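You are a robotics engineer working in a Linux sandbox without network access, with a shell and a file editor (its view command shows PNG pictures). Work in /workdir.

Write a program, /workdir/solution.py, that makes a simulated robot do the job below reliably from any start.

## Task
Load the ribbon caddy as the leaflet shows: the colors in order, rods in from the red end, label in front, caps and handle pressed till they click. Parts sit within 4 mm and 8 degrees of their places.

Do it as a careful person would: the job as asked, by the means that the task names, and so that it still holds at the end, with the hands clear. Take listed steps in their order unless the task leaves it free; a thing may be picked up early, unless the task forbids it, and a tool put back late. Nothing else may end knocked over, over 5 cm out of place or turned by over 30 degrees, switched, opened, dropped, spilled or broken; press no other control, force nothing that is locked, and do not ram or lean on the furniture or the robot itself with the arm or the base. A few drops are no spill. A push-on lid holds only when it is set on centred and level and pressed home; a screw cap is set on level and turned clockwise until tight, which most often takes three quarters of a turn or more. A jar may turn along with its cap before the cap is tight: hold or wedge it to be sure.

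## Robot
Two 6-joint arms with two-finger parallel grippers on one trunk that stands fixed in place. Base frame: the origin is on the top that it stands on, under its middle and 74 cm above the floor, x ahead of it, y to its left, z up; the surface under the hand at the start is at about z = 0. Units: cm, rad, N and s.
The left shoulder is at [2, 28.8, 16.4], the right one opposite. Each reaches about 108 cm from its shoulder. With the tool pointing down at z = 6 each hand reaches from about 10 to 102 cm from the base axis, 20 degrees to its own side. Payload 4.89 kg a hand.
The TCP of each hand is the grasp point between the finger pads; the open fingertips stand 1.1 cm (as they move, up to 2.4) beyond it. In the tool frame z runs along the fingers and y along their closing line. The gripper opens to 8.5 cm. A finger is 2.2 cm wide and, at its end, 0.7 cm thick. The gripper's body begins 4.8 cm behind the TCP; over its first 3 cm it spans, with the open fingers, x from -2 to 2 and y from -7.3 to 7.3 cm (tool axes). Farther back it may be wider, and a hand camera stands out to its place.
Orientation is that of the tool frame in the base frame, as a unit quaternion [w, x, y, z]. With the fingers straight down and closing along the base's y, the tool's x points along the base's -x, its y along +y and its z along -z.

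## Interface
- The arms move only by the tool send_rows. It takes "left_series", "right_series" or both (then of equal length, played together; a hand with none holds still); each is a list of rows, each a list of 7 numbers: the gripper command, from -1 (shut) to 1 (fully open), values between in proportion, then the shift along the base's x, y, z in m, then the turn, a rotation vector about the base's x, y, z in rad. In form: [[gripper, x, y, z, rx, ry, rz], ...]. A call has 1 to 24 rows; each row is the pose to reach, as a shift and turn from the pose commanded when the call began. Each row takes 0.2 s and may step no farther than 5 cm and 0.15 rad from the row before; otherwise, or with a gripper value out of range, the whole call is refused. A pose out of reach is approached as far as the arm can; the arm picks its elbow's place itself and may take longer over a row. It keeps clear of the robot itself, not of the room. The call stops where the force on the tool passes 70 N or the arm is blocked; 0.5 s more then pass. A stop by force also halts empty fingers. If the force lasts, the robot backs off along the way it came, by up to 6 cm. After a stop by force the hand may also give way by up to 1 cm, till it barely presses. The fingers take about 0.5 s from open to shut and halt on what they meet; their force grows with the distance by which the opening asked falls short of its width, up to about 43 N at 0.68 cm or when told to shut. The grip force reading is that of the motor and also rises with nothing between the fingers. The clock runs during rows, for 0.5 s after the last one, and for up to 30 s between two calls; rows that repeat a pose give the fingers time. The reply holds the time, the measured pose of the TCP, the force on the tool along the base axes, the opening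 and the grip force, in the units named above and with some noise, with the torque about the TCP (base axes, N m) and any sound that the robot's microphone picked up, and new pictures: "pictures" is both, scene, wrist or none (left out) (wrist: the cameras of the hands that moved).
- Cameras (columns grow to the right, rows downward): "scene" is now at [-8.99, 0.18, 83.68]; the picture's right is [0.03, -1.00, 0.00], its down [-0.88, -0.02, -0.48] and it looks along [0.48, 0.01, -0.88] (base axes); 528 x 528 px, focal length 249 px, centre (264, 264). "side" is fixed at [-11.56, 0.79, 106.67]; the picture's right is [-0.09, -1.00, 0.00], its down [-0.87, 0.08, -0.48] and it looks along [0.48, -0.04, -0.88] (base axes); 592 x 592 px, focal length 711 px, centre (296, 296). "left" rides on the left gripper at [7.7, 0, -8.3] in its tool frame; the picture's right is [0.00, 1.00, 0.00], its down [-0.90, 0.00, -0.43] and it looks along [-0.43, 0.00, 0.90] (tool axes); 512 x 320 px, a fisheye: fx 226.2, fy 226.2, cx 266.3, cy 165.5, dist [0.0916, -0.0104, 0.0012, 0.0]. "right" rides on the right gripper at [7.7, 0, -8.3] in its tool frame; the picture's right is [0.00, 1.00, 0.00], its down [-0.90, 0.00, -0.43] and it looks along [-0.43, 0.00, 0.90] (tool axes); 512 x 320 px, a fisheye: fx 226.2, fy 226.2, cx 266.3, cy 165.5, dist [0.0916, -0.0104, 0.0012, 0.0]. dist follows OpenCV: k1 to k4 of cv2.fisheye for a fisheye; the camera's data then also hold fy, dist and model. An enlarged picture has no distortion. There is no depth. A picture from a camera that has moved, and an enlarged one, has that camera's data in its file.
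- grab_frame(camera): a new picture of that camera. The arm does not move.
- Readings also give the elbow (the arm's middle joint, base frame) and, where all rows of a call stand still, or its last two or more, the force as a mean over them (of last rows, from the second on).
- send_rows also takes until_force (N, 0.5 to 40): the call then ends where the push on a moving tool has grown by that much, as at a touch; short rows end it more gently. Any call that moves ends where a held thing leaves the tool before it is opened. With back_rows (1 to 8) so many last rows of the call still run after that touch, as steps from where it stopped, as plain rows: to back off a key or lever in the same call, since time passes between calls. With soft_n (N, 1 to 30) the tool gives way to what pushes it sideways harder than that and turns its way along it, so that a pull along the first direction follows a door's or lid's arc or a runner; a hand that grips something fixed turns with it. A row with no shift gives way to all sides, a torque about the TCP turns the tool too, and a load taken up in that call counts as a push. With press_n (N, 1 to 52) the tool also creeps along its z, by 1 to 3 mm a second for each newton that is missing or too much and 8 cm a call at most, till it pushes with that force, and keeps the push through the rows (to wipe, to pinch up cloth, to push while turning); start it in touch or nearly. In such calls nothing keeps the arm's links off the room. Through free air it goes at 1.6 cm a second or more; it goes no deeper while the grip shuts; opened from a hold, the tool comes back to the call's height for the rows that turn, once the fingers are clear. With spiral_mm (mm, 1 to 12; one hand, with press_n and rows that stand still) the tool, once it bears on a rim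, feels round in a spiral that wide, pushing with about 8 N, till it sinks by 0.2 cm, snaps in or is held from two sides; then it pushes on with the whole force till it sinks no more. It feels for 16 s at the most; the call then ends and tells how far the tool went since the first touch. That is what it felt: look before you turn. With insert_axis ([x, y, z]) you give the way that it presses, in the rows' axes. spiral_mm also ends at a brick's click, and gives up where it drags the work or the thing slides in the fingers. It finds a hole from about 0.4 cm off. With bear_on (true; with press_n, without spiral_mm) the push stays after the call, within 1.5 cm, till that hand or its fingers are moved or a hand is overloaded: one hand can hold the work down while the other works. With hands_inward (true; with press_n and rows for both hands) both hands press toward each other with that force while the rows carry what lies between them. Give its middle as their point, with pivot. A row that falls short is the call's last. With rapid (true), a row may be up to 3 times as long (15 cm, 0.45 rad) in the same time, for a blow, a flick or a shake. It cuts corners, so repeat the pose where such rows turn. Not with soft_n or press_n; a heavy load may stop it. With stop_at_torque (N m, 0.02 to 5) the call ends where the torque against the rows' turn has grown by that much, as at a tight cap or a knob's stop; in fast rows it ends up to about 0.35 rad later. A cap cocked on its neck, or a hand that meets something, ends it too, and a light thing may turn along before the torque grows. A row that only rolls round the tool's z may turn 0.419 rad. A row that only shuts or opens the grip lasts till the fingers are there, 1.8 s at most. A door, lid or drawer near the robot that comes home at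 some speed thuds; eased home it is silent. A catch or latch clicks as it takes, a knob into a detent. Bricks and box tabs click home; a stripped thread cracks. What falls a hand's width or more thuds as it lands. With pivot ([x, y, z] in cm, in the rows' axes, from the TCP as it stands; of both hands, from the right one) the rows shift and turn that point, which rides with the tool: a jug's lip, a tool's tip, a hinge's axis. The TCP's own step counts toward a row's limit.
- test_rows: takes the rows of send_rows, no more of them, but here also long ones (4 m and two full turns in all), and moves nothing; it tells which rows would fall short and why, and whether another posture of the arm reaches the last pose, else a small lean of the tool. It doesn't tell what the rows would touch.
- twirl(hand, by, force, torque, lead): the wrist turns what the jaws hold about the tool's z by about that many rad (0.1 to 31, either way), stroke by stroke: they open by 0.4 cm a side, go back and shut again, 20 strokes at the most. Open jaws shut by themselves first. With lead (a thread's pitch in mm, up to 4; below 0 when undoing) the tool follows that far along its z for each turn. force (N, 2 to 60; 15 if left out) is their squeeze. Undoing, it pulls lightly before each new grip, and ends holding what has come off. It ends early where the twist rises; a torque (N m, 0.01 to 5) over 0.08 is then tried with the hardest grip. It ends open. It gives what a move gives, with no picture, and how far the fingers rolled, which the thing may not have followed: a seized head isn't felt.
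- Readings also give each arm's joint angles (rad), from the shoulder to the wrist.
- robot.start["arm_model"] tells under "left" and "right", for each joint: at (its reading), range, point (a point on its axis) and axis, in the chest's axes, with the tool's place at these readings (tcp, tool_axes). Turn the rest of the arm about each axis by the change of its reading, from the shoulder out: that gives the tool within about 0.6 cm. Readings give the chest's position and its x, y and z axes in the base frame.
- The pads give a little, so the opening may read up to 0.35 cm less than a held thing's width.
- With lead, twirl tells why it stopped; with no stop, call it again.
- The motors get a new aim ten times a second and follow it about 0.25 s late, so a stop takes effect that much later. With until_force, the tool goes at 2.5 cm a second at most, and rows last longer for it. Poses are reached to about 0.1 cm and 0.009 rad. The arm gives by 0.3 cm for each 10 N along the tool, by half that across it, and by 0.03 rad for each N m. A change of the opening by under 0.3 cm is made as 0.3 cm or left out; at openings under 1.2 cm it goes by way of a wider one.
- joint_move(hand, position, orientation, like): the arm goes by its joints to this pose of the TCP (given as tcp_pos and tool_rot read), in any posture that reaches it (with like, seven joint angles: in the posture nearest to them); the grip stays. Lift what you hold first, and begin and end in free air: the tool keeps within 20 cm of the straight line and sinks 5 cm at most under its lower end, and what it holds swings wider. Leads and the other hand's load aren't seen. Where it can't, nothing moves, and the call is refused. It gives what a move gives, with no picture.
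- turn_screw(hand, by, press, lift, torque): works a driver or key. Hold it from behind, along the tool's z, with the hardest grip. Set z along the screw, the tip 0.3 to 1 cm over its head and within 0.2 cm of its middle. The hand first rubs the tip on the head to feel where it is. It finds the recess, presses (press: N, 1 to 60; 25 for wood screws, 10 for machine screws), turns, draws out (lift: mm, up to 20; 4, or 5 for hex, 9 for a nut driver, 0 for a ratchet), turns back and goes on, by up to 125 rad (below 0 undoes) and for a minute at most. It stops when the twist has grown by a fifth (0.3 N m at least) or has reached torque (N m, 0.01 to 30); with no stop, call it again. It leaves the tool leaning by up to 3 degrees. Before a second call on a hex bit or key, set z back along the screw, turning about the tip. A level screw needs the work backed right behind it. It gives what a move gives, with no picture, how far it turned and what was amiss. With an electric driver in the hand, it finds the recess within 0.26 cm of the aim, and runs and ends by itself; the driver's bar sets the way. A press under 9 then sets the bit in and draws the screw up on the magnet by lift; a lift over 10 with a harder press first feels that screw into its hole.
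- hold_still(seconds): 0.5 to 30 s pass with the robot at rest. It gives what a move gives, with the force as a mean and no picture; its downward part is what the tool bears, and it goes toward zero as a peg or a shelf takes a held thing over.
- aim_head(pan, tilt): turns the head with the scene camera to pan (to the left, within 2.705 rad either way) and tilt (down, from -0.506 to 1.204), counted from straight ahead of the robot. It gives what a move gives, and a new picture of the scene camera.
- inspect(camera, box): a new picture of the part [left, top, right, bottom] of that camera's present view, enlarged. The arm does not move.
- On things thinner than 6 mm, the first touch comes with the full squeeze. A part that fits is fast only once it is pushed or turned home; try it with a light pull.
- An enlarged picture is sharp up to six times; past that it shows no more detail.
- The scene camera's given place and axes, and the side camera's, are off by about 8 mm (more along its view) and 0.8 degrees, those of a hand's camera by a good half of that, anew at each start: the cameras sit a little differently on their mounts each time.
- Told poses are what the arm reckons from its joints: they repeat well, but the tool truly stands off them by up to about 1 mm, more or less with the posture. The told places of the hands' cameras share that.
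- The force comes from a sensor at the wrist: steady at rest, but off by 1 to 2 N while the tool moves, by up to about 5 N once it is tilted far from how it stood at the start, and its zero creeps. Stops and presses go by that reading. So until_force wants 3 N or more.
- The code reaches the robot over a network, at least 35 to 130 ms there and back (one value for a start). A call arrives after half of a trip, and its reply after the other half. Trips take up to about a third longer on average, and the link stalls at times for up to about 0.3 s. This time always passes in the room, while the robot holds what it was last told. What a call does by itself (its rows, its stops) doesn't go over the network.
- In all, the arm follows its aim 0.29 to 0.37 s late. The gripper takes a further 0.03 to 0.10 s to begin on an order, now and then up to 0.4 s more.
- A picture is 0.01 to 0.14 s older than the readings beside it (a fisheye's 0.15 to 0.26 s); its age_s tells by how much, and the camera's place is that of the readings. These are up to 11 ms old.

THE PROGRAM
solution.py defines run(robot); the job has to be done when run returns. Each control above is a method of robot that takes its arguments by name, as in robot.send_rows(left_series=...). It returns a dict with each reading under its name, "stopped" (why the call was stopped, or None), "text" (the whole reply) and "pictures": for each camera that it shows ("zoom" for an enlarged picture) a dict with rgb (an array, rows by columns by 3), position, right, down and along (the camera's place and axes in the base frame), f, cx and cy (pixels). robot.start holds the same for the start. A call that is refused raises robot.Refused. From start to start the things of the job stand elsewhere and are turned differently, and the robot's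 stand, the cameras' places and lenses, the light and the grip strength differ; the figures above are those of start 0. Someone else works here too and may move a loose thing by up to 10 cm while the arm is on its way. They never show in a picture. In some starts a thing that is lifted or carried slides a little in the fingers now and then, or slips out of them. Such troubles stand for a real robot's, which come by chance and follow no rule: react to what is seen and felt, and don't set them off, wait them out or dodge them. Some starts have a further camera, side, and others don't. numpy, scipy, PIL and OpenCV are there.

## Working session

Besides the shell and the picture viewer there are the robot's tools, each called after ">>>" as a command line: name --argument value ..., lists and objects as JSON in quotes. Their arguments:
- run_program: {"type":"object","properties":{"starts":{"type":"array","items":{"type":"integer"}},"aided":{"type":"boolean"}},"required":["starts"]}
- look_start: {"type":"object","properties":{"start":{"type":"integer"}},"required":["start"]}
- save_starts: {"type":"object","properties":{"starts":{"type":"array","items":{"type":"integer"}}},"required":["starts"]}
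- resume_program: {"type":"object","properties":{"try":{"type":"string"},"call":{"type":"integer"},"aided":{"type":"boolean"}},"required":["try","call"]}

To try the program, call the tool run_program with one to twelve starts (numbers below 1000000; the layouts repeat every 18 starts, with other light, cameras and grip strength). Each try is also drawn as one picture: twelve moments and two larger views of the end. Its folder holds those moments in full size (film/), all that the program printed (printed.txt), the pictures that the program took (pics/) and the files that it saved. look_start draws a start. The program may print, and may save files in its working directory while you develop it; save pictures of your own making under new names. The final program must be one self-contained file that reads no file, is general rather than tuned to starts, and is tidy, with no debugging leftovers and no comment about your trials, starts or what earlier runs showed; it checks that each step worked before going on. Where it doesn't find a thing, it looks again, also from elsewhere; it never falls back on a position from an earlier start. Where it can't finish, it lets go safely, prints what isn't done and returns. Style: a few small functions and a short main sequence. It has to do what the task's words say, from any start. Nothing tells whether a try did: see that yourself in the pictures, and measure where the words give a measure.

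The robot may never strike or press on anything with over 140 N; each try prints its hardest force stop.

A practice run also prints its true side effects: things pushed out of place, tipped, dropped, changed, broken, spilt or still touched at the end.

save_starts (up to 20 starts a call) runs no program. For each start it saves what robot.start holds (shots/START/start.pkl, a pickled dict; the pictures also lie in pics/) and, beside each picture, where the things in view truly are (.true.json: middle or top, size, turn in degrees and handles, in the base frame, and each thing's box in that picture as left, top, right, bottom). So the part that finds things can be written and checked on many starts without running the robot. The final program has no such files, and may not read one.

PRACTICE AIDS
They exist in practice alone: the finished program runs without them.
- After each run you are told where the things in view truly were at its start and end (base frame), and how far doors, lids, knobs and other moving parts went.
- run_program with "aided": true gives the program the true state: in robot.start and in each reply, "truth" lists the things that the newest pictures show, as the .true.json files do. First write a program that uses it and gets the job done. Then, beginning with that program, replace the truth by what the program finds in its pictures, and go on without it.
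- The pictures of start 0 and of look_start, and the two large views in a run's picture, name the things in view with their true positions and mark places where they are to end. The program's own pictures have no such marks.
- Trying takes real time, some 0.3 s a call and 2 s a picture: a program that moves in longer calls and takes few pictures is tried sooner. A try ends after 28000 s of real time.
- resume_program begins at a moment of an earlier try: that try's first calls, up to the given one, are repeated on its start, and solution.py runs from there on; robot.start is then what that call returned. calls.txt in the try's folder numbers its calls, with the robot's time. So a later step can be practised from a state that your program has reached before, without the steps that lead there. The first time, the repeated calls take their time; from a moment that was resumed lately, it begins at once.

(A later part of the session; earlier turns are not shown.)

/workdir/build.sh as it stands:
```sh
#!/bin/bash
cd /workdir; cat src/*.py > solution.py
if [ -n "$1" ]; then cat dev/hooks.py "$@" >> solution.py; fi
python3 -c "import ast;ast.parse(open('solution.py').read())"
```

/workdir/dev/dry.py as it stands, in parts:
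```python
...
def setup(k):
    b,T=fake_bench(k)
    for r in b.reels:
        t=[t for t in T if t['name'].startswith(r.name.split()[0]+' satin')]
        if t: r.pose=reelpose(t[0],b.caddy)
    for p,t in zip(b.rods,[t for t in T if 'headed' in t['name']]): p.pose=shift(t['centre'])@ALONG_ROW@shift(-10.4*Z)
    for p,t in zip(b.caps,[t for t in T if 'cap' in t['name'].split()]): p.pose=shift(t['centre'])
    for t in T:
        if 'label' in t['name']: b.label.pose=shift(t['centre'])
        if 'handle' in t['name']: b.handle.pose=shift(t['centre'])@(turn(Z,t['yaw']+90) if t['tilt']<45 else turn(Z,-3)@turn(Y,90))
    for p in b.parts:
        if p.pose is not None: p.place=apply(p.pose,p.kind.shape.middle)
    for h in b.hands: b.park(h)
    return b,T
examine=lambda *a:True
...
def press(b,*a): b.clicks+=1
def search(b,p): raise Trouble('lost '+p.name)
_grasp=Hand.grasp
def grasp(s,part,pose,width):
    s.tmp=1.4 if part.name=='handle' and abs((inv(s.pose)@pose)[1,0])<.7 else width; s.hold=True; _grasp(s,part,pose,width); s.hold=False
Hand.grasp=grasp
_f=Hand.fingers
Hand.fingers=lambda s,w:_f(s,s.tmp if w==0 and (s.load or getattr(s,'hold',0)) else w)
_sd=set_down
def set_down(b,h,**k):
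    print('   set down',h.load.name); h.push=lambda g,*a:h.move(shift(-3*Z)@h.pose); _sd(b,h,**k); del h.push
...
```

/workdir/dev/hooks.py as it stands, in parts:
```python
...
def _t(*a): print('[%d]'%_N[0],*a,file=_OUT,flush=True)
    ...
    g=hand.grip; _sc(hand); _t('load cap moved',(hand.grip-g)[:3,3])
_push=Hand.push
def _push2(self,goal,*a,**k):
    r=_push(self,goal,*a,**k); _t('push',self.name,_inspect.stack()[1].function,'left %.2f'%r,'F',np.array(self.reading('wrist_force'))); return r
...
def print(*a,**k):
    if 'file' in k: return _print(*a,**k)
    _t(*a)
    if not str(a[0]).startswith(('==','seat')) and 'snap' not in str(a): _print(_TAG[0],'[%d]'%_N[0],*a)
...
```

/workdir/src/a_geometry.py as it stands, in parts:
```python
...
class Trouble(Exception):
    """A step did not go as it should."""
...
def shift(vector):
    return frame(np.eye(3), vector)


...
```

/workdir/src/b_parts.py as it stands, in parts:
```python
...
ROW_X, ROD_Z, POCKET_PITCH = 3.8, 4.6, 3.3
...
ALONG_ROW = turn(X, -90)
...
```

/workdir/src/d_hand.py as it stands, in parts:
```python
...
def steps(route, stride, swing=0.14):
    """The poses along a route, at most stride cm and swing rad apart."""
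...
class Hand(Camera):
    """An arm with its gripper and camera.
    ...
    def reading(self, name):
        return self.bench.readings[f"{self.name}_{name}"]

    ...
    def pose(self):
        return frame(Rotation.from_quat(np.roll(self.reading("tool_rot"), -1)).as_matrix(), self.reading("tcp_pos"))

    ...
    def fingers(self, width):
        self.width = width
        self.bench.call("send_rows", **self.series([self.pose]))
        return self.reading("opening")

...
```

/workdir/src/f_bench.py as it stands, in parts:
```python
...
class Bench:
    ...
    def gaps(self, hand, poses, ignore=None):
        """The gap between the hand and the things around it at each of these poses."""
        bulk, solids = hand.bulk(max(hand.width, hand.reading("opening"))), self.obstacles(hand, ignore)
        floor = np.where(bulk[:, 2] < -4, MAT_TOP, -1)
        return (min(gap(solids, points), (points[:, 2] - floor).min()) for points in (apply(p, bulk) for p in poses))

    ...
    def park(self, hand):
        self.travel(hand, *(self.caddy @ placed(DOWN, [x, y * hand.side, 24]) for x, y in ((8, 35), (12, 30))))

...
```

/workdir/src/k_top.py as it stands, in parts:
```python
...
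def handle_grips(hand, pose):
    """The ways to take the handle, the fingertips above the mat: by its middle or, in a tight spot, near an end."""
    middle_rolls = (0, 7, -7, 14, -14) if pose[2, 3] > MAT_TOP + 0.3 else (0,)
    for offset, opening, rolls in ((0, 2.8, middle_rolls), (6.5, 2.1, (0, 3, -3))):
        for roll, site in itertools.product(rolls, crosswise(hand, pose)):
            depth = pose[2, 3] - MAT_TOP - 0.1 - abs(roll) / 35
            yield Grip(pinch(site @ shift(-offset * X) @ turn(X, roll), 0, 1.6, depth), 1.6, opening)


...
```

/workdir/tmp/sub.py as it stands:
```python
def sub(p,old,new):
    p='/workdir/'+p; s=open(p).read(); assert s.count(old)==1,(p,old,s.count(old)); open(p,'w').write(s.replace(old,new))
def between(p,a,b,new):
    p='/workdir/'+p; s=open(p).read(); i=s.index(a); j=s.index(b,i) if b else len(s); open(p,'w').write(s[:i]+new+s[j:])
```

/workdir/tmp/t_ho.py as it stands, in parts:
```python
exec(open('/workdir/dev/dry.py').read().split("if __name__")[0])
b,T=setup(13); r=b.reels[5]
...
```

```bash
cd /workdir && python3 - <<'E'
exec(open('/workdir/tmp/sub.py').read())
sub('dev/hooks.py',"_push=Hand.push\n","""_fing=Hand.fingers
def _fing2(self,w):
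    r=_fing(self,w)
    if w==0: _t('shut',self.name,r,self.reading('finger_force'))
    return r
Hand.fingers=_fing2
_push=Hand.push
""")
sub('dev/dry.py',"def search(b,p): raise Trouble('lost '+p.name)\n","""def search(b,p):
    if p.name=='handle': p.pose=b.hpose; return
    raise Trouble('lost '+p.name)
_rel=Hand.release
def rel(s,o):
    p=s.load; _rel(s,o)
    if p.name=='handle': s.bench.hpose=p.pose
Hand.release=rel
""")
sub('dev/dry.py',"    for h in b.hands: b.park(h)\n","    b.hpose=b.handle.pose\n    for h in b.hands: b.park(h)\n")
E
(LATE=1 timeout 560 python3 dev/dry.py 13 0 2 3 4 5 6 7 8 > tmp/d1.txt 2>&1 &) ; LATE=1 timeout 560 python3 dev/dry.py 9 10 11 12 14 15 16 17 1 > tmp/d2.txt 2>&1; sleep 5; cat tmp/d1.txt tmp/d2.txt
```

```text
layout 13 [34.4  -7.65]
   set down handle
layout 0 [29.4  -2.65]
   set down handle
layout 2 [34.4   2.35]
   set down handle
layout 3 [34.4   2.35]
   set down handle
layout 4 [29.4   2.35]
   set down handle
layout 5 [34.4   2.35]
   set down handle
layout 6 [34.4  12.35]
   set down handle
layout 7 [34.4   2.35]
   set down handle
layout 8 [34.4   2.35]
   set down handle
layout 9 [34.4   2.35]
   set down handle
layout 10 [34.4   2.35]
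   set down handle
layout 11 [34.4   2.35]
   set down handle
layout 12 [34.4   2.35]
   set down handle
layout 14 [34.4   2.35]
   set down handle
layout 15 [34.4   2.35]
   set down handle
layout 16 [34.4   2.35]
   set down handle
layout 17 [34.4   2.35]
   set down handle
layout 1 [34.4   2.35]
   set down handle
```

```bash
cd /workdir && python3 - <<'E'
exec(open('/workdir/tmp/sub.py').read())
p='src/k_top.py'
sub(p,"(0, 7, -7, 14, -14) if","(0, 10, -10) if")
sub(p,"((0, 2.8, middle_rolls)","((0, 2.6, middle_rolls)")
E
cat > tmp/g.py <<'E'
__name__='x'
exec(open('/workdir/dev/dry.py').read())
for k in (1,13):
    b,T=setup(k)
    for i,r in enumerate(b.reels): r.pose,r.seated=b.caddy@shift([ROW_X if i<5 else -ROW_X,(i%5-2)*3.3,ROD_Z])@ALONG_ROW,True
    h=b.right; P=shift(-.1*Z)@b.handle.pose; o=[]
    for g in handle_grips(h,P):
        h.width=g.opening; h.fingers(g.opening); o.append(min(b.gaps(h,steps([g.pose@shift(-7*Z),g.pose],2),b.handle)))
    print(k,np.array(o).round(2))
E
python3 tmp/g.py; ./build.sh dev/full.py
```

```text
1 [-0.13 -0.13 -0.42  0.88  0.88 -0.42  0.    0.09 -0.15  0.23  0.21 -0.15]
13 [-0.39 -0.39 -0.59 -0.   -0.36 -0.46 -1.05  0.23]
```

>>> run_program --starts '[49,54,39,48,50,51,53,38,40,41,42,47]' --aided true

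```text
start 49: the program crashed; ended at 1192 s after 736 calls; force stops 0; side effects: none; picture: runs/038_start49/film.png
truly, at the start (base frame, cm): purple satin reel middle [33.0, -24.7, 1.7], turned -90.0 degrees; blue satin reel middle [35.3, 8.5, 1.7], turned -171.0 degrees; green satin reel middle [17.4, -35.0, 1.5], turned -78.0 degrees; yellow satin reel middle [45.1, 10.7, 1.7], turned -95.0 degrees; black satin reel middle [42.0, -24.2, 1.7], turned -90.0 degrees; white satin reel middle [32.5, 16.3, 1.7], turned -21.0 degrees; pink satin reel middle [42.4, -40.5, 1.5], turned -63.0 degrees; red satin reel middle [44.1, 21.2, 1.7], turned -52.0 degrees; orange satin reel middle [40.6, -32.3, 1.7], turned 67.0 degrees; brown satin reel middle [17.0, 25.6, 1.3], turned 22.0 degrees; red headed rod middle [23.6, -7.9, 2.4], turned -180.0 degrees; red headed rod middle [20.0, -7.9, 2.4], turned -180.0 degrees; caddy label middle [23.0, -25.2, 2.8], turned -90.0 degrees; white rod cap middle [23.0, 7.3, 1.6], turned -90.0 degrees; white rod cap middle [23.0, 11.8, 1.6], turned -90.0 degrees; caddy handle middle [47.7, -8.2, 0.8], turned -93.0 degrees
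truly, at the end (base frame, cm): purple satin reel middle [38.3, -1.2, 4.6], turned 0.0 degrees; blue satin reel middle [38.3, -4.5, 4.6], turned 180.0 degrees; green satin reel middle [38.3, -7.8, 4.6], turned 180.0 degrees; yellow satin reel middle [38.3, -11.1, 4.6], turned 180.0 degrees; black satin reel middle [38.3, -14.4, 4.6], turned 0.0 degrees; white satin reel middle [30.7, -1.1, 4.6], turned 0.0 degrees; pink satin reel middle [30.7, -4.5, 4.6], turned 0.0 degrees; red satin reel middle [30.7, -7.8, 4.6], turned 0.0 degrees; orange satin reel middle [30.7, -11.1, 4.6], turned 0.0 degrees; brown satin reel middle [30.7, -14.4, 4.6], turned 180.0 degrees; red headed rod middle [38.3, -8.0, 4.5], turned 180.0 degrees; red headed rod middle [30.7, -8.0, 4.5], turned 180.0 degrees; caddy label middle [23.0, -25.2, 2.8], turned -90.0 degrees; white rod cap middle [38.3, 3.0, 4.5], turned 180.0 degrees; white rod cap middle [30.7, 3.0, 4.5], turned 180.0 degrees; caddy handle middle [34.6, -7.6, 11.4], turned -90.0 degrees
green reel [154] Trying again: the left hand finds no free way.
cap1 [510] Trying again: the cap is not clear from close by.
handle [658] Trying again: the left hand was stopped: it fell short.
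handle [729] Trying again: the handle is nowhere to be seen.
clicks 2
Traceback (most recent call last):
  File "solution.py", line 1500, in persist
    return step(bench, *arguments)
  File "solution.py", line 1430, in seat_handle
    hand, clicks = take_handle(bench, handle), bench.clicks
                   ~~~~~~~~~~~^^^^^^^^^^^^^^^
  File "solution.py", line 1408, in take_handle
    hand = take(bench, handle, handle_grips)
  File "solution.py", line 1029, in take
    search(bench, part)
    ~~~~~~^^^^^^^^^^^^^
  File "solution.py", line 994, in search
    raise Trouble(f"the {part.name} is nowhere to be seen")
<run_path>.Trouble: the handle is nowhere to be seen

During handling of the above exception, another exception occurred:

Traceback (most recent call last):
  File "solution.py", line 1609, in run
    try: _run(robot)
         ~~~~^^^^^^^
  File "solution.py", line 1526, in run
    persist(bench, seat_handle, bench.handle)
    ~~~~~~~^^^^^^^^^^^^^^^^^^^^^^^^^^^^^^^^^^
  File "solution.py", line 1606, in persist
    _mark(b,(a[0].name+(str(b.parts.index(a[0])%2) if a[0].name in('rod','cap') else '')) if a else 'stock'); return _persist(b,step,*a)
                                                                                                                     ~~~~~~~~^^^^^^^^^^^
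  File "solution.py", line 1503, in persist
    recover(bench)
    ~~~~~~~^^^^^^^
  File "solution.py", line 1492, in recover
    relocate(bench, bench.right)
    ~~~~~~~~^^^^^^^^^^^^^^^^^^^^
  File "solution.py", line 948, in relocate
    part.pose = motion @ part.pose
                ~~~~~~~^~~~~~~~~~~
ValueError: matmul: Input operand 1 does not have enough dimensions (has 0, gufunc core with signature (n?,k),(k,m?)->(n?,m?) requires 1)

start 54: the program ran to its end; ended at 1440 s after 862 calls; force stops 1, the hardest at 70 N; side effects: none; picture: runs/038_start54/film.png
truly, at the start (base frame, cm): purple satin reel middle [28.0, -19.7, 1.7], turned -90.0 degrees; blue satin reel middle [29.0, 15.3, 1.7], turned 73.0 degrees; green satin reel middle [30.9, -34.4, 1.7], turned 121.0 degrees; yellow satin reel middle [37.0, 13.8, 1.7], turned -90.0 degrees; black satin reel middle [39.3, -22.6, 1.7], turned 45.0 degrees; white satin reel middle [14.7, 28.5, 1.7], turned 116.0 degrees; pink satin reel middle [40.7, -31.3, 1.7], turned -138.0 degrees; red satin reel middle [36.6, 30.7, 1.4], turned -134.0 degrees; orange satin reel middle [25.4, -26.2, 1.7], turned -87.0 degrees; brown satin reel middle [43.3, 22.6, 1.4], turned -172.0 degrees; red headed rod middle [18.6, -2.9, 2.4], turned -180.0 degrees; red headed rod middle [15.0, -2.9, 2.4], turned -180.0 degrees; caddy label middle [18.0, -20.2, 2.8], turned -90.0 degrees; white rod cap middle [18.0, 12.3, 1.6], turned -90.0 degrees; white rod cap middle [17.0, 17.0, 1.6], turned 149.0 degrees; caddy handle middle [39.7, -2.7, 1.5], turned -90.0 degrees
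truly, at the end (base frame, cm): purple satin reel middle [33.2, 4.0, 4.6], turned 1.0 degrees; blue satin reel middle [33.2, 0.6, 4.6], turned 1.0 degrees; green satin reel middle [33.3, -2.6, 4.6], turned -179.0 degrees; yellow satin reel middle [33.4, -5.9, 4.6], turned 1.0 degrees; black satin reel middle [33.5, -9.2, 4.6], turned 1.0 degrees; white satin reel middle [25.6, 3.9, 4.6], turned 1.0 degrees; pink satin reel middle [25.6, 0.5, 4.6], turned -179.0 degrees; red satin reel middle [25.7, -2.8, 4.6], turned -178.0 degrees; orange satin reel middle [25.8, -6.1, 4.6], turned 1.0 degrees; brown satin reel middle [25.9, -9.4, 4.6], turned -179.0 degrees; red headed rod middle [33.4, -2.8, 4.5], turned -179.0 degrees; red headed rod middle [25.8, -3.0, 4.5], turned -179.0 degrees; caddy label middle [21.7, -2.9, 2.9], turned -89.0 degrees; white rod cap middle [33.1, 8.2, 4.5], turned -179.0 degrees; white rod cap middle [25.5, 8.0, 4.5], turned 1.0 degrees; caddy handle middle [29.5, -2.6, 10.5], turned -89.0 degrees
yellow reel [108]   [108] stopped stopped in row 1 (left hand): the force on the tool passed its limit at 70 N (the readings are from after the stop); the commanded pose is now the measured one
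yellow reel [110] Trying again: the left hand missed the yellow reel.
pink reel [339]   [339] sound [('heard', 'thud')]
pink reel [339]   [339] stopped stopped in row 4 (left hand): the held thing left the tool; the commanded pose is now the measured one
pink reel [339] Trying again: the left hand was stopped: stopped in row 4 (left hand): the held thing left the tool; the commanded pose is now the measured one.
cap1 [521] Trying again: the left hand met something on its way to the cap.
handle [585]   [585] stopped stopped in row 5 (right hand): the held thing left the tool; the commanded pose is now the measured one
handle [585] Trying again: the right hand was stopped: stopped in row 5 (right hand): the held thing left the tool; the commanded pose is now the measured one.
handle [660] Trying again: the handle is nowhere to be seen.
handle [733] Trying again: the handle is nowhere to be seen.
handle [834] Not done: the handle is in, but it did not click.
clicks 2

start 39: the program ran to its end; ended at 938 s after 583 calls; force stops 0; side effects: none; picture: runs/038_start39/film.png
truly, at the start (base frame, cm): purple satin reel middle [30.8, -14.4, 1.7], turned -2.0 degrees; blue satin reel middle [33.0, 19.3, 1.7], turned -90.0 degrees; green satin reel middle [16.8, -30.3, 1.4], turned -117.0 degrees; yellow satin reel middle [42.0, 18.8, 1.7], turned -90.0 degrees; black satin reel middle [40.7, -16.7, 1.7], turned -63.0 degrees; white satin reel middle [16.6, 26.9, 1.4], turned -84.0 degrees; pink satin reel middle [19.0, -21.7, 1.7], turned 4.0 degrees; red satin reel middle [36.6, 30.1, 1.7], turned -33.0 degrees; orange satin reel middle [29.7, -28.0, 1.7], turned -44.0 degrees; brown satin reel middle [26.6, 30.8, 1.7], turned -5.0 degrees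; red headed rod middle [23.6, 2.1, 2.4], turned -180.0 degrees; red headed rod middle [20.0, 2.1, 2.4], turned -180.0 degrees; caddy label middle [23.0, -15.2, 2.8], turned -90.0 degrees; white rod cap middle [23.0, 17.3, 1.6], turned -90.0 degrees; white rod cap middle [23.0, 21.8, 1.6], turned -90.0 degrees; caddy handle middle [44.7, 2.3, 1.5], turned -90.0 degrees
truly, at the end (base frame, cm): purple satin reel middle [38.5, 9.0, 4.6], turned 0.0 degrees; blue satin reel middle [38.5, 5.7, 4.6], turned -180.0 degrees; green satin reel middle [38.5, 2.4, 4.6], turned 0.0 degrees; yellow satin reel middle [38.5, -0.9, 4.6], turned -180.0 degrees; black satin reel middle [38.5, -4.1, 4.6], turned 0.0 degrees; white satin reel middle [30.9, 9.1, 4.6], turned 0.0 degrees; pink satin reel middle [30.9, 5.7, 4.6], turned -180.0 degrees; red satin reel middle [30.9, 2.4, 4.6], turned 0.0 degrees; orange satin reel middle [30.9, -0.9, 4.6], turned 0.0 degrees; brown satin reel middle [30.9, -4.2, 4.6], turned 0.0 degrees; red headed rod middle [38.5, 2.2, 4.5], turned -180.0 degrees; red headed rod middle [30.9, 2.2, 4.5], turned -180.0 degrees; caddy label middle [26.9, 2.4, 2.9], turned -90.0 degrees; white rod cap middle [38.5, 13.2, 4.5], turned -180.0 degrees; white rod cap middle [30.9, 13.2, 4.5], turned -180.0 degrees; caddy handle middle [34.7, 2.4, 10.7], turned -90.0 degrees
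label [576]   [576] stopped stopped in row 3 (right hand): it sank and bears again, or is held from two sides; the commanded pose is now the measured one
clicks 3

start 48: the program ran to its end; ended at 1068 s after 645 calls; force stops 0; side effects: none; picture: runs/038_start48/film.png
truly, at the start (base frame, cm): purple satin reel middle [34.1, -13.8, 1.7], turned -81.0 degrees; blue satin reel middle [33.0, 19.3, 1.7], turned -90.0 degrees; green satin reel middle [24.3, -28.0, 1.7], turned 96.0 degrees; yellow satin reel middle [42.0, 18.8, 1.7], turned -90.0 degrees; black satin reel middle [44.2, -14.4, 1.7], turned 166.0 degrees; white satin reel middle [26.3, 36.3, 1.3], turned 51.0 degrees; pink satin reel middle [44.3, -22.1, 1.7], turned -96.0 degrees; red satin reel middle [16.5, 26.2, 1.4], turned -92.0 degrees; orange satin reel middle [34.2, -23.8, 1.7], turned -170.0 degrees; brown satin reel middle [41.3, 26.5, 1.7], turned 76.0 degrees; red headed rod middle [23.6, 2.1, 2.4], turned -180.0 degrees; red headed rod middle [20.0, 2.1, 2.4], turned -180.0 degrees; caddy label middle [23.0, -15.2, 2.8], turned -90.0 degrees; white rod cap middle [23.0, 17.3, 1.6], turned -90.0 degrees; white rod cap middle [23.0, 21.8, 1.6], turned -90.0 degrees; caddy handle middle [44.7, 2.3, 1.5], turned -90.0 degrees
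truly, at the end (base frame, cm): purple satin reel middle [38.5, 9.1, 4.6], turned 0.0 degrees; blue satin reel middle [38.5, 5.8, 4.6], turned 180.0 degrees; green satin reel middle [38.4, 2.5, 4.6], turned 0.0 degrees; yellow satin reel middle [38.4, -0.8, 4.6], turned 180.0 degrees; black satin reel middle [38.4, -4.1, 4.6], turned 180.0 degrees; white satin reel middle [30.9, 9.2, 4.6], turned 0.0 degrees; pink satin reel middle [30.9, 5.8, 4.6], turned 0.0 degrees; red satin reel middle [30.8, 2.5, 4.6], turned 0.0 degrees; orange satin reel middle [30.8, -0.8, 4.6], turned 180.0 degrees; brown satin reel middle [30.8, -4.1, 4.6], turned 0.0 degrees; red headed rod middle [38.4, 2.2, 4.5], turned 180.0 degrees; red headed rod middle [30.9, 2.3, 4.5], turned 180.0 degrees; caddy label middle [26.8, 2.5, 2.9], turned -90.0 degrees; white rod cap middle [30.9, 13.3, 4.5], turned 180.0 degrees; white rod cap middle [38.4, 13.3, 4.5], turned 180.0 degrees; caddy handle middle [34.6, 2.5, 10.7], turned -90.0 degrees
blue reel [165] Trying again: the left hand met something on its way to the blue reel.
blue reel [196] Trying again: the right hand finds no free way.
orange reel [297]   [297] sound [('heard', 'thud')]
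orange reel [297]   [297] stopped stopped in row 6 (left hand): the held thing left the tool; the commanded pose is now the measured one
orange reel [297] Trying again: the left hand was stopped: stopped in row 6 (left hand): the held thing left the tool; the commanded pose is now the measured one.
clicks 3

start 50: the program ran to its end; ended at 1053 s after 670 calls; force stops 0; side effects: none; picture: runs/038_start50/film.png
truly, at the start (base frame, cm): purple satin reel middle [29.5, -14.6, 1.7], turned -31.0 degrees; blue satin reel middle [33.0, 19.3, 1.7], turned -90.0 degrees; green satin reel middle [23.6, -22.5, 1.7], turned 0.0 degrees; yellow satin reel middle [43.6, 21.5, 1.7], turned 8.0 degrees; black satin reel middle [40.7, -17.8, 1.7], turned 0.0 degrees; white satin reel middle [36.1, 32.9, 1.7], turned 105.0 degrees; pink satin reel middle [39.9, -31.2, 1.4], turned 176.0 degrees; red satin reel middle [43.7, 31.6, 1.7], turned -109.0 degrees; orange satin reel middle [48.1, -27.0, 1.4], turned 109.0 degrees; brown satin reel middle [19.5, 33.2, 1.7], turned 64.0 degrees; red headed rod middle [23.6, 2.1, 2.4], turned -180.0 degrees; red headed rod middle [20.0, 2.1, 2.4], turned -180.0 degrees; caddy label middle [23.0, -15.2, 2.8], turned -90.0 degrees; white rod cap middle [23.0, 17.3, 1.6], turned -90.0 degrees; white rod cap middle [23.0, 21.8, 1.6], turned -90.0 degrees; caddy handle middle [44.7, 2.3, 1.5], turned -90.0 degrees
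truly, at the end (base frame, cm): purple satin reel middle [38.3, 9.0, 4.6], turned 0.0 degrees; blue satin reel middle [38.3, 5.7, 4.6], turned -180.0 degrees; green satin reel middle [38.3, 2.4, 4.6], turned 0.0 degrees; yellow satin reel middle [38.3, -0.9, 4.6], turned 0.0 degrees; black satin reel middle [38.3, -4.2, 4.6], turned 0.0 degrees; white satin reel middle [30.7, 8.9, 4.6], turned -180.0 degrees; pink satin reel middle [30.7, 5.7, 4.6], turned -180.0 degrees; red satin reel middle [30.7, 2.4, 4.6], turned -180.0 degrees; orange satin reel middle [30.7, -0.9, 4.6], turned -180.0 degrees; brown satin reel middle [30.7, -4.2, 4.6], turned -180.0 degrees; red headed rod middle [38.2, 2.2, 4.5], turned -180.0 degrees; red headed rod middle [30.8, 2.0, 4.5], turned -180.0 degrees; caddy label middle [23.0, -15.2, 2.8], turned -90.0 degrees; white rod cap middle [35.5, 15.4, 1.6], turned 113.0 degrees; white rod cap middle [23.0, 21.8, 1.6], turned -90.0 degrees; caddy handle middle [44.7, 2.3, 1.5], turned -90.0 degrees
cap0 [443]   [443] stopped stopped in row 21 (left hand): the held thing left the tool; the commanded pose is now the measured one
cap0 [444] Trying again: the left hand was stopped: stopped in row 21 (left hand): the held thing left the tool; the commanded pose is now the measured one.
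cap0 [515] Trying again: there is no free way to grip the cap.
cap0 [588] Trying again: the cap is not clear from close by.
cap0 [657] Trying again: the cap is nowhere to be seen.
cap0 [666] Stopped: a step failed four times. Not done: cap, cap, handle, label.
clicks 0

start 51: the program ran to its end; ended at 960 s after 628 calls; force stops 0; side effects: none; picture: runs/038_start51/film.png
truly, at the start (base frame, cm): purple satin reel middle [31.3, -12.4, 1.7], turned 69.0 degrees; blue satin reel middle [30.2, 19.9, 1.7], turned 55.0 degrees; green satin reel middle [16.5, -29.0, 1.3], turned -116.0 degrees; yellow satin reel middle [43.2, 23.9, 1.7], turned 3.0 degrees; black satin reel middle [42.9, -17.2, 1.7], turned 27.0 degrees; white satin reel middle [34.2, 29.8, 1.7], turned -15.0 degrees; pink satin reel middle [34.3, -31.6, 1.4], turned 79.0 degrees; red satin reel middle [45.5, 36.2, 1.4], turned 153.0 degrees; orange satin reel middle [58.1, -25.5, 0.9], turned -49.0 degrees; brown satin reel middle [21.6, 32.3, 1.7], turned -81.0 degrees; red headed rod middle [23.6, 2.1, 2.4], turned -180.0 degrees; red headed rod middle [20.0, 2.1, 2.4], turned -180.0 degrees; caddy label middle [23.0, -15.2, 2.8], turned -90.0 degrees; white rod cap middle [23.0, 17.3, 1.6], turned -90.0 degrees; white rod cap middle [23.0, 21.8, 1.6], turned -90.0 degrees; caddy handle middle [44.7, 2.3, 1.5], turned -90.0 degrees
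truly, at the end (base frame, cm): purple satin reel middle [38.4, 8.8, 4.6], turned 0.0 degrees; blue satin reel middle [38.4, 5.5, 4.6], turned 0.0 degrees; green satin reel middle [38.4, 2.2, 4.6], turned 0.0 degrees; yellow satin reel middle [38.4, -1.1, 4.6], turned 0.0 degrees; black satin reel middle [38.4, -4.3, 4.6], turned 0.0 degrees; white satin reel middle [30.8, 8.9, 4.6], turned 0.0 degrees; pink satin reel middle [30.8, 5.5, 4.6], turned -180.0 degrees; red satin reel middle [30.8, 2.3, 4.6], turned -180.0 degrees; orange satin reel middle [30.8, -1.1, 4.6], turned 0.0 degrees; brown satin reel middle [30.8, -4.4, 4.6], turned 0.0 degrees; red headed rod middle [38.3, 2.1, 4.5], turned -180.0 degrees; red headed rod middle [30.8, 2.0, 4.5], turned -180.0 degrees; caddy label middle [26.7, 2.3, 2.9], turned -90.0 degrees; white rod cap middle [38.3, 13.1, 4.5], turned -180.0 degrees; white rod cap middle [30.8, 13.1, 4.5], turned -180.0 degrees; caddy handle middle [34.6, 2.3, 10.7], turned -90.0 degrees
label [621]   [621] stopped stopped in row 3 (right hand): it sank and bears again, or is held from two sides; the commanded pose is now the measured one
clicks 3

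start 53: the program ran to its end; ended at 972 s after 601 calls; force stops 0; side effects: none; picture: runs/038_start53/film.png
truly, at the start (base frame, cm): purple satin reel middle [33.0, -14.7, 1.7], turned -90.0 degrees; blue satin reel middle [30.8, 21.0, 1.7], turned -156.0 degrees; green satin reel middle [22.4, -30.5, 1.5], turned -135.0 degrees; yellow satin reel middle [42.0, 18.8, 1.7], turned -90.0 degrees; black satin reel middle [39.7, -12.0, 1.7], turned -98.0 degrees; white satin reel middle [32.6, 34.2, 1.7], turned 149.0 degrees; pink satin reel middle [48.5, -24.3, 1.4], turned 177.0 degrees; red satin reel middle [47.7, 33.2, 1.4], turned -4.0 degrees; orange satin reel middle [32.1, -22.1, 1.7], turned 7.0 degrees; brown satin reel middle [44.1, 26.0, 1.7], turned 17.0 degrees; red headed rod middle [23.6, 2.1, 2.4], turned -180.0 degrees; red headed rod middle [20.0, 2.1, 2.4], turned -180.0 degrees; caddy label middle [23.0, -15.2, 2.8], turned -90.0 degrees; white rod cap middle [23.0, 17.3, 1.6], turned -90.0 degrees; white rod cap middle [23.0, 21.8, 1.6], turned -90.0 degrees; caddy handle middle [44.7, 2.3, 1.5], turned -90.0 degrees
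truly, at the end (base frame, cm): purple satin reel middle [38.4, 9.1, 4.6], turned 0.0 degrees; blue satin reel middle [38.4, 5.8, 4.6], turned -180.0 degrees; green satin reel middle [38.4, 2.5, 4.6], turned 0.0 degrees; yellow satin reel middle [38.4, -0.8, 4.6], turned -180.0 degrees; black satin reel middle [38.4, -4.1, 4.6], turned -180.0 degrees; white satin reel middle [30.8, 9.1, 4.6], turned -180.0 degrees; pink satin reel middle [30.8, 5.8, 4.6], turned -180.0 degrees; red satin reel middle [30.8, 2.4, 4.6], turned 0.0 degrees; orange satin reel middle [30.8, -0.8, 4.6], turned 0.0 degrees; brown satin reel middle [30.8, -4.2, 4.6], turned 0.0 degrees; red headed rod middle [38.3, 2.2, 4.5], turned -180.0 degrees; red headed rod middle [30.8, 2.2, 4.5], turned -180.0 degrees; caddy label middle [26.8, 2.4, 2.9], turned -90.0 degrees; white rod cap middle [38.3, 13.3, 4.5], turned -180.0 degrees; white rod cap middle [30.8, 13.3, 4.5], turned -180.0 degrees; caddy handle middle [34.6, 2.5, 10.7], turned -90.0 degrees
black reel [82] Trying again: the right hand missed the black reel.
black reel [112] Trying again: the left hand finds no free way.
label [594]   [594] stopped stopped in row 3 (right hand): it sank and bears again, or is held from two sides; the commanded pose is now the measured one
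clicks 3

start 38: the program ran to its end; ended at 987 s after 621 calls; force stops 0; side effects: none; picture: runs/038_start38/film.png
truly, at the start (base frame, cm): purple satin reel middle [33.0, -14.7, 1.7], turned -90.0 degrees; blue satin reel middle [33.3, 24.0, 1.7], turned -70.0 degrees; green satin reel middle [18.0, -29.0, 1.6], turned -160.0 degrees; yellow satin reel middle [42.0, 18.8, 1.7], turned -90.0 degrees; black satin reel middle [43.7, -14.4, 1.7], turned 44.0 degrees; white satin reel middle [29.0, 36.3, 1.3], turned 109.0 degrees; pink satin reel middle [17.8, -19.8, 1.5], turned 62.0 degrees; red satin reel middle [46.2, 29.3, 1.7], turned -30.0 degrees; orange satin reel middle [45.2, -28.4, 1.7], turned 56.0 degrees; brown satin reel middle [19.8, 35.2, 1.5], turned -54.0 degrees; red headed rod middle [23.6, 2.1, 2.4], turned -180.0 degrees; red headed rod middle [20.0, 2.1, 2.4], turned -180.0 degrees; caddy label middle [23.0, -15.2, 2.8], turned -90.0 degrees; white rod cap middle [23.0, 17.3, 1.6], turned -90.0 degrees; white rod cap middle [23.0, 21.8, 1.6], turned -90.0 degrees; caddy handle middle [44.7, 2.3, 1.5], turned -90.0 degrees
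truly, at the end (base frame, cm): purple satin reel middle [38.4, 9.1, 4.6], turned 0.0 degrees; blue satin reel middle [38.4, 5.7, 4.6], turned 0.0 degrees; green satin reel middle [38.4, 2.4, 4.6], turned 0.0 degrees; yellow satin reel middle [38.4, -0.9, 4.6], turned -180.0 degrees; black satin reel middle [38.4, -4.1, 4.6], turned 0.0 degrees; white satin reel middle [30.8, 9.0, 4.6], turned -180.0 degrees; pink satin reel middle [30.8, 5.8, 4.6], turned 0.0 degrees; red satin reel middle [30.8, 2.4, 4.6], turned 0.0 degrees; orange satin reel middle [30.8, -0.9, 4.6], turned 0.0 degrees; brown satin reel middle [30.8, -4.1, 4.6], turned -180.0 degrees; red headed rod middle [38.4, 2.2, 4.5], turned -180.0 degrees; red headed rod middle [30.8, 2.2, 4.5], turned -180.0 degrees; caddy label middle [26.8, 2.4, 2.9], turned -90.0 degrees; white rod cap middle [38.3, 13.2, 4.5], turned -180.0 degrees; white rod cap middle [30.8, 13.2, 4.5], turned -180.0 degrees; caddy handle middle [34.6, 2.4, 10.7], turned -90.0 degrees
green reel [139] Trying again: the right hand missed the green reel.
label [614]   [614] stopped stopped in row 3 (right hand): it sank and bears again, or is held from two sides; the commanded pose is now the measured one
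clicks 3

start 40: the program ran to its end; ended at 1028 s after 661 calls; force stops 0; side effects: none; picture: runs/038_start40/film.png
truly, at the start (base frame, cm): purple satin reel middle [26.0, -14.3, 1.7], turned -177.0 degrees; blue satin reel middle [25.4, 19.1, 1.7], turned 23.0 degrees; green satin reel middle [15.3, -26.2, 1.7], turned 45.0 degrees; yellow satin reel middle [33.6, 19.0, 1.7], turned -55.0 degrees; black satin reel middle [35.9, -18.1, 1.7], turned 33.0 degrees; white satin reel middle [33.8, 28.8, 1.7], turned -98.0 degrees; pink satin reel middle [41.1, -26.7, 1.7], turned 91.0 degrees; red satin reel middle [41.6, 34.5, 1.5], turned -101.0 degrees; orange satin reel middle [23.7, -22.9, 1.7], turned -48.0 degrees; brown satin reel middle [16.0, 33.8, 1.7], turned 14.0 degrees; red headed rod middle [18.6, 2.1, 2.4], turned -180.0 degrees; red headed rod middle [15.0, 2.1, 2.4], turned -180.0 degrees; caddy label middle [18.0, -15.2, 2.8], turned -90.0 degrees; white rod cap middle [18.0, 17.3, 1.6], turned -90.0 degrees; caddy handle middle [39.7, 2.3, 1.5], turned -90.0 degrees; ribbon caddy leaflet middle [53.8, 2.3, 13.3], turned -90.0 degrees
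truly, at the end (base frame, cm): purple satin reel middle [33.3, 9.0, 4.6], turned -180.0 degrees; blue satin reel middle [33.3, 5.6, 4.6], turned 0.0 degrees; green satin reel middle [33.3, 2.3, 4.6], turned -180.0 degrees; yellow satin reel middle [33.3, -0.9, 4.6], turned 0.0 degrees; black satin reel middle [33.4, -4.2, 4.6], turned 0.0 degrees; white satin reel middle [25.7, 9.0, 4.6], turned -180.0 degrees; pink satin reel middle [25.7, 5.6, 4.6], turned -180.0 degrees; red satin reel middle [25.7, 2.3, 4.6], turned 180.0 degrees; orange satin reel middle [25.7, -1.0, 4.6], turned 0.0 degrees; brown satin reel middle [25.8, -4.2, 4.6], turned -180.0 degrees; red headed rod middle [33.4, 2.2, 4.5], turned -180.0 degrees; red headed rod middle [25.8, 2.1, 4.5], turned -180.0 degrees; caddy label middle [21.7, 2.3, 2.9], turned -90.0 degrees; white rod cap middle [33.3, 13.2, 4.5], turned -180.0 degrees; caddy handle middle [29.5, 2.4, 10.7], turned -90.0 degrees; folded white t-shirt middle [31.2, -57.2, 3.1], turned -89.0 degrees
pink reel [375]   [375] sound [('heard', 'thud')]
pink reel [375]   [375] stopped stopped in row 5 (left hand): the held thing left the tool; the commanded pose is now the measured one
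pink reel [375] Trying again: the left hand was stopped: stopped in row 5 (left hand): the held thing left the tool; the commanded pose is now the measured one.
label [654]   [654] stopped stopped in row 3 (right hand): it sank and bears again, or is held from two sides; the commanded pose is now the measured one
clicks 3

start 41: the program ran to its end; ended at 904 s after 581 calls; force stops 0; side effects: none; picture: runs/038_start41/film.png
truly, at the start (base frame, cm): purple satin reel middle [31.9, -16.3, 1.7], turned 87.0 degrees; blue satin reel middle [33.0, 19.3, 1.7], turned -90.0 degrees; green satin reel middle [17.8, -20.1, 1.5], turned -31.0 degrees; yellow satin reel middle [42.0, 18.8, 1.7], turned -90.0 degrees; black satin reel middle [39.8, -16.4, 1.7], turned -68.0 degrees; white satin reel middle [32.5, 29.3, 1.7], turned -90.0 degrees; pink satin reel middle [48.1, -29.2, 1.4], turned 125.0 degrees; red satin reel middle [47.2, 34.3, 1.5], turned 125.0 degrees; orange satin reel middle [30.5, -29.5, 1.7], turned -76.0 degrees; brown satin reel middle [23.5, 28.8, 1.7], turned -90.0 degrees; red headed rod middle [23.6, 2.1, 2.4], turned -180.0 degrees; red headed rod middle [20.0, 2.1, 2.4], turned -180.0 degrees; caddy label middle [23.0, -15.2, 2.8], turned -90.0 degrees; white rod cap middle [23.0, 17.3, 1.6], turned -90.0 degrees; white rod cap middle [23.0, 21.8, 1.6], turned -90.0 degrees; caddy handle middle [44.7, 2.3, 1.5], turned -90.0 degrees
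truly, at the end (base frame, cm): purple satin reel middle [38.3, 9.4, 4.6], turned -180.0 degrees; blue satin reel middle [38.3, 6.0, 4.6], turned -180.0 degrees; green satin reel middle [38.3, 2.7, 4.6], turned -180.0 degrees; yellow satin reel middle [38.3, -0.5, 4.6], turned -180.0 degrees; black satin reel middle [38.4, -3.8, 4.6], turned 0.0 degrees; white satin reel middle [30.7, 9.3, 4.6], turned -180.0 degrees; pink satin reel middle [30.7, 6.0, 4.6], turned -180.0 degrees; red satin reel middle [30.7, 2.7, 4.6], turned -180.0 degrees; orange satin reel middle [30.7, -0.6, 4.6], turned 0.0 degrees; brown satin reel middle [30.8, -3.9, 4.6], turned 0.0 degrees; red headed rod middle [38.3, 2.5, 4.5], turned -180.0 degrees; red headed rod middle [30.8, 2.5, 4.5], turned -180.0 degrees; caddy label middle [26.7, 2.6, 2.9], turned -89.0 degrees; white rod cap middle [38.3, 13.5, 4.5], turned -180.0 degrees; white rod cap middle [30.7, 13.5, 4.5], turned -180.0 degrees; caddy handle middle [34.5, 2.7, 10.7], turned -90.0 degrees
label [574]   [574] stopped stopped in row 3 (right hand): it sank and bears again, or is held from two sides; the commanded pose is now the measured one
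clicks 3

start 42: the program ran to its end; ended at 956 s after 620 calls; force stops 0; side effects: none; picture: runs/038_start42/film.png
truly, at the start (base frame, cm): purple satin reel middle [31.5, -8.6, 1.7], turned 94.0 degrees; blue satin reel middle [31.2, 31.5, 1.7], turned 147.0 degrees; green satin reel middle [17.2, -15.3, 1.4], turned 79.0 degrees; yellow satin reel middle [42.0, 28.8, 1.7], turned -90.0 degrees; black satin reel middle [42.7, -6.7, 1.7], turned -109.0 degrees; white satin reel middle [31.0, 41.1, 1.7], turned 65.0 degrees; pink satin reel middle [46.0, -15.1, 1.7], turned 169.0 degrees; red satin reel middle [41.6, 37.2, 1.7], turned -143.0 degrees; orange satin reel middle [31.4, -20.1, 1.6], turned 93.0 degrees; brown satin reel middle [19.9, 41.8, 1.7], turned -176.0 degrees; red headed rod middle [23.6, 12.1, 2.4], turned -180.0 degrees; red headed rod middle [20.0, 12.1, 2.4], turned -180.0 degrees; caddy label middle [23.0, -5.2, 2.8], turned -90.0 degrees; white rod cap middle [24.5, 28.5, 1.6], turned 57.0 degrees; white rod cap middle [24.7, 33.3, 1.6], turned -150.0 degrees; caddy handle middle [44.7, 12.3, 1.5], turned -90.0 degrees
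truly, at the end (base frame, cm): purple satin reel middle [38.4, 19.0, 4.6], turned 180.0 degrees; blue satin reel middle [38.4, 15.7, 4.6], turned 180.0 degrees; green satin reel middle [38.4, 12.4, 4.6], turned 180.0 degrees; yellow satin reel middle [38.4, 9.1, 4.6], turned 180.0 degrees; black satin reel middle [38.4, 5.8, 4.6], turned 180.0 degrees; white satin reel middle [30.8, 19.0, 4.6], turned 0.0 degrees; pink satin reel middle [30.8, 15.7, 4.6], turned 180.0 degrees; red satin reel middle [30.8, 12.5, 4.6], turned 180.0 degrees; orange satin reel middle [30.8, 9.1, 4.6], turned 180.0 degrees; brown satin reel middle [30.8, 5.8, 4.6], turned 0.0 degrees; red headed rod middle [38.4, 12.2, 4.5], turned 180.0 degrees; red headed rod middle [30.8, 12.2, 4.5], turned 180.0 degrees; caddy label middle [26.8, 12.4, 2.9], turned -90.0 degrees; white rod cap middle [38.5, 23.2, 4.5], turned 0.0 degrees; white rod cap middle [30.8, 23.2, 4.5], turned 180.0 degrees; caddy handle middle [34.6, 12.4, 10.7], turned -90.0 degrees
brown reel [213] Trying again: there is no free way to grip the brown reel.
label [613]   [613] stopped stopped in row 3 (right hand): it sank and bears again, or is held from two sides; the commanded pose is now the measured one
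clicks 3

start 47: the program ran to its end; ended at 1015 s after 615 calls; force stops 0; side effects: none; picture: runs/038_start47/film.png
truly, at the start (base frame, cm): purple satin reel middle [32.2, -18.2, 1.7], turned -97.0 degrees; blue satin reel middle [34.2, 19.5, 1.7], turned 83.0 degrees; green satin reel middle [18.8, -21.6, 1.7], turned -85.0 degrees; yellow satin reel middle [42.0, 18.8, 1.7], turned -90.0 degrees; black satin reel middle [39.8, -16.7, 1.7], turned 118.0 degrees; white satin reel middle [17.7, 33.2, 1.5], turned -135.0 degrees; pink satin reel middle [41.5, -24.2, 1.7], turned -90.0 degrees; red satin reel middle [40.6, 31.6, 1.7], turned -59.0 degrees; orange satin reel middle [19.5, -31.1, 1.4], turned -5.0 degrees; brown satin reel middle [16.9, 20.5, 1.4], turned 58.0 degrees; red headed rod middle [23.6, 2.1, 2.4], turned -180.0 degrees; red headed rod middle [20.0, 2.1, 2.4], turned -180.0 degrees; caddy label middle [23.0, -15.2, 2.8], turned -90.0 degrees; white rod cap middle [23.0, 17.3, 1.6], turned -90.0 degrees; white rod cap middle [23.0, 21.8, 1.6], turned -90.0 degrees; caddy handle middle [44.7, 2.3, 1.5], turned -90.0 degrees
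truly, at the end (base frame, cm): purple satin reel middle [38.4, 9.1, 4.6], turned 0.0 degrees; blue satin reel middle [38.4, 5.8, 4.6], turned 0.0 degrees; green satin reel middle [38.4, 2.5, 4.6], turned 0.0 degrees; yellow satin reel middle [38.4, -0.8, 4.6], turned 180.0 degrees; black satin reel middle [38.4, -4.1, 4.6], turned 180.0 degrees; white satin reel middle [30.8, 9.1, 4.6], turned 0.0 degrees; pink satin reel middle [30.8, 5.8, 4.6], turned 0.0 degrees; red satin reel middle [30.8, 2.5, 4.6], turned 0.0 degrees; orange satin reel middle [30.8, -0.8, 4.6], turned 180.0 degrees; brown satin reel middle [30.8, -4.1, 4.6], turned 180.0 degrees; red headed rod middle [30.8, 2.3, 4.5], turned 180.0 degrees; red headed rod middle [38.5, 2.2, 4.5], turned 180.0 degrees; caddy label middle [26.8, 2.5, 2.9], turned -90.0 degrees; white rod cap middle [30.8, 13.3, 4.5], turned 180.0 degrees; white rod cap middle [38.5, 13.3, 4.5], turned 180.0 degrees; caddy handle middle [34.6, 2.5, 10.7], turned -90.0 degrees
label [608]   [608] stopped stopped in row 3 (right hand): it sank and bears again, or is held from two sides; the commanded pose is now the measured one
clicks 3
```

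```bash
cd /workdir; sed -n '/== handle/,$p' runs/038_start49/trace.txt | cut -c1-150 | head -40; echo; sed -n '/== handle/,/== label/p' runs/038_start54/trace.txt | cut -c1-150 | grep -v caddy| head -40; echo; sed -n '/== cap0/,$p' runs/038_start50/trace.txt | cut -c1-150 | grep -v caddy| head -30; cat tmp/hist.py
```

```text
[561] == handle call 561 t 899
[566] caddy 0.81 [ 0.   -0.04  0.  ] 0.00
[575] push right take left 0.04 F [-0.4 -0.5  1.7]
[577] shut right 1.43 26.8
[579] shut right 1.4 28.0
[584] push left pass_on left 0.02 F [ 0.2 -1.1  1. ]
[585] shut left 1.64 27.7
[590] push left set_down left 1.10 F [ 1.3 -0.6  1.9]
[601] push left take left 0.00 F [ 0.5 -0.2  2.8]
[603] shut left 1.61 27.7
[605] shut left 1.61 27.5
[610] load left moved [-0.2   0.06  0.96] [ 0.04  0.29 -0.01] at [-0.14  0.06  2.99]
[612] push left feel_in left 0.15 F [ 3.8 -1.1  4.2]
[635] seat 0.80 0.40
[636] shut left 0.0 23.0
[637] push left seat_handle left 9.23 F [ 1.6 -1.6  2. ]
[658] Trying again: the left hand was stopped: it fell short.
[665] caddy 0.72 [ 0.1  -0.08  0.  ] -0.13
[672] caddy 0.71 [-0.01 -0.01  0.  ] -0.00
[729] Trying again: the handle is nowhere to be seen.
[736] caddy 0.70 [-0.01  0.03  0.  ] -0.01
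[736] == end call 736 t 1192

[565] == handle call 565 t 912
[579] push right take left -0.00 F [ 1.3 -1.6  1.1]
[581] shut right 1.59 35.1
[583] shut right 1.59 34.3
[585]   [585] stopped stopped in row 5 (right hand): the held thing left the tool; the commanded pose is now the measured one
[585] Trying again: the right hand was stopped: stopped in row 5 (right hand): the held thing left the tool; the commanded pose is now the measured on
[586] shut right 0.0 28.2
[660] Trying again: the handle is nowhere to be seen.
[733] Trying again: the handle is nowhere to be seen.
[759] push right take left 0.38 F [ 1.1 -1.5  1.6]
[761] shut right 1.63 34.8
[763] shut right 1.63 34.3
[766] push right set_down left 0.98 F [ 1.4 -1.5  1.7]
[777] push right take left 0.02 F [ 0.9 -0.7  0.1]
[779] shut right 1.59 35.1
[781] shut right 1.59 34.4
[786] load right moved [ 0.07 -0.    0.16] [-0.08  2.13  0.16] at [ 0.08 -0.    2.2 ]
[788] push right feel_in left 0.14 F [ 0.3 -2.4  3.9]
[811] seat 0.61 0.17
[812] shut right 0.0 28.0
[813] push right seat_handle left 9.60 F [ 0.9 -0.4  1.1]
[834] Not done: the handle is in, but it did not click.
[834] == label call 834 t 1382

[426] == cap0 call 426 t 697
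[435] push left take left -0.01 F [-0.3 -1.5 -0.7]
[437] shut left 2.0 45.2
[441] push right brace left -0.07 F [-0.4 -1.4  0.8]
[443]   [443] stopped stopped in row 21 (left hand): the held thing left the tool; the commanded pose is now the measured one
[444] Trying again: the left hand was stopped: stopped in row 21 (left hand): the held thing left the tool; the commanded pose is now the measured one
[445] shut left 0.0 36.7
[515] Trying again: there is no free way to grip the cap.
[588] Trying again: the cap is not clear from close by.
[657] Trying again: the cap is nowhere to be seen.
[666] Stopped: a step failed four times. Not done: cap, cap, handle, label.
[670] == end call 670 t 1053
# how the true poses changed from view to view
exec(open('/workdir/dev/load.py').read())
L=load(sys.argv[1]); lo,hi=(int(sys.argv[2]),int(sys.argv[3])) if len(sys.argv)>2 else (0,9999)
last={}
for i,d in enumerate(L['views']):
    out=[]; seen={}
    for t in d['truth'] or []:
        n=t['name'].replace(' satin reel','').replace('red headed ','').replace('white rod ','').replace('caddy ',''); seen[n]=seen.get(n,0)+1; n+=str(seen[n]) if n in('rod','cap') else ''
        now=(t['centre'],t['tilt'],t['yaw'])
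        if n in last and (norm(np.subtract(now[0],last[n][0]))>0.25 or abs(now[1]-last[n][1])>3): out.append('%s %s t%d y%d'%(n,now[0],now[1],now[2]))
        if n not in last or norm(np.subtract(now[0],last[n][0]))>0.25 or abs(now[1]-last[n][1])>3: last[n]=now
    if lo<=d['call']<=hi: print(i,d['call'],d['tag'],d['cam'][0],d['tools'][d['cam']][:3,3].round(1) if d['cam']!='scene' else '',*out[:4])
```

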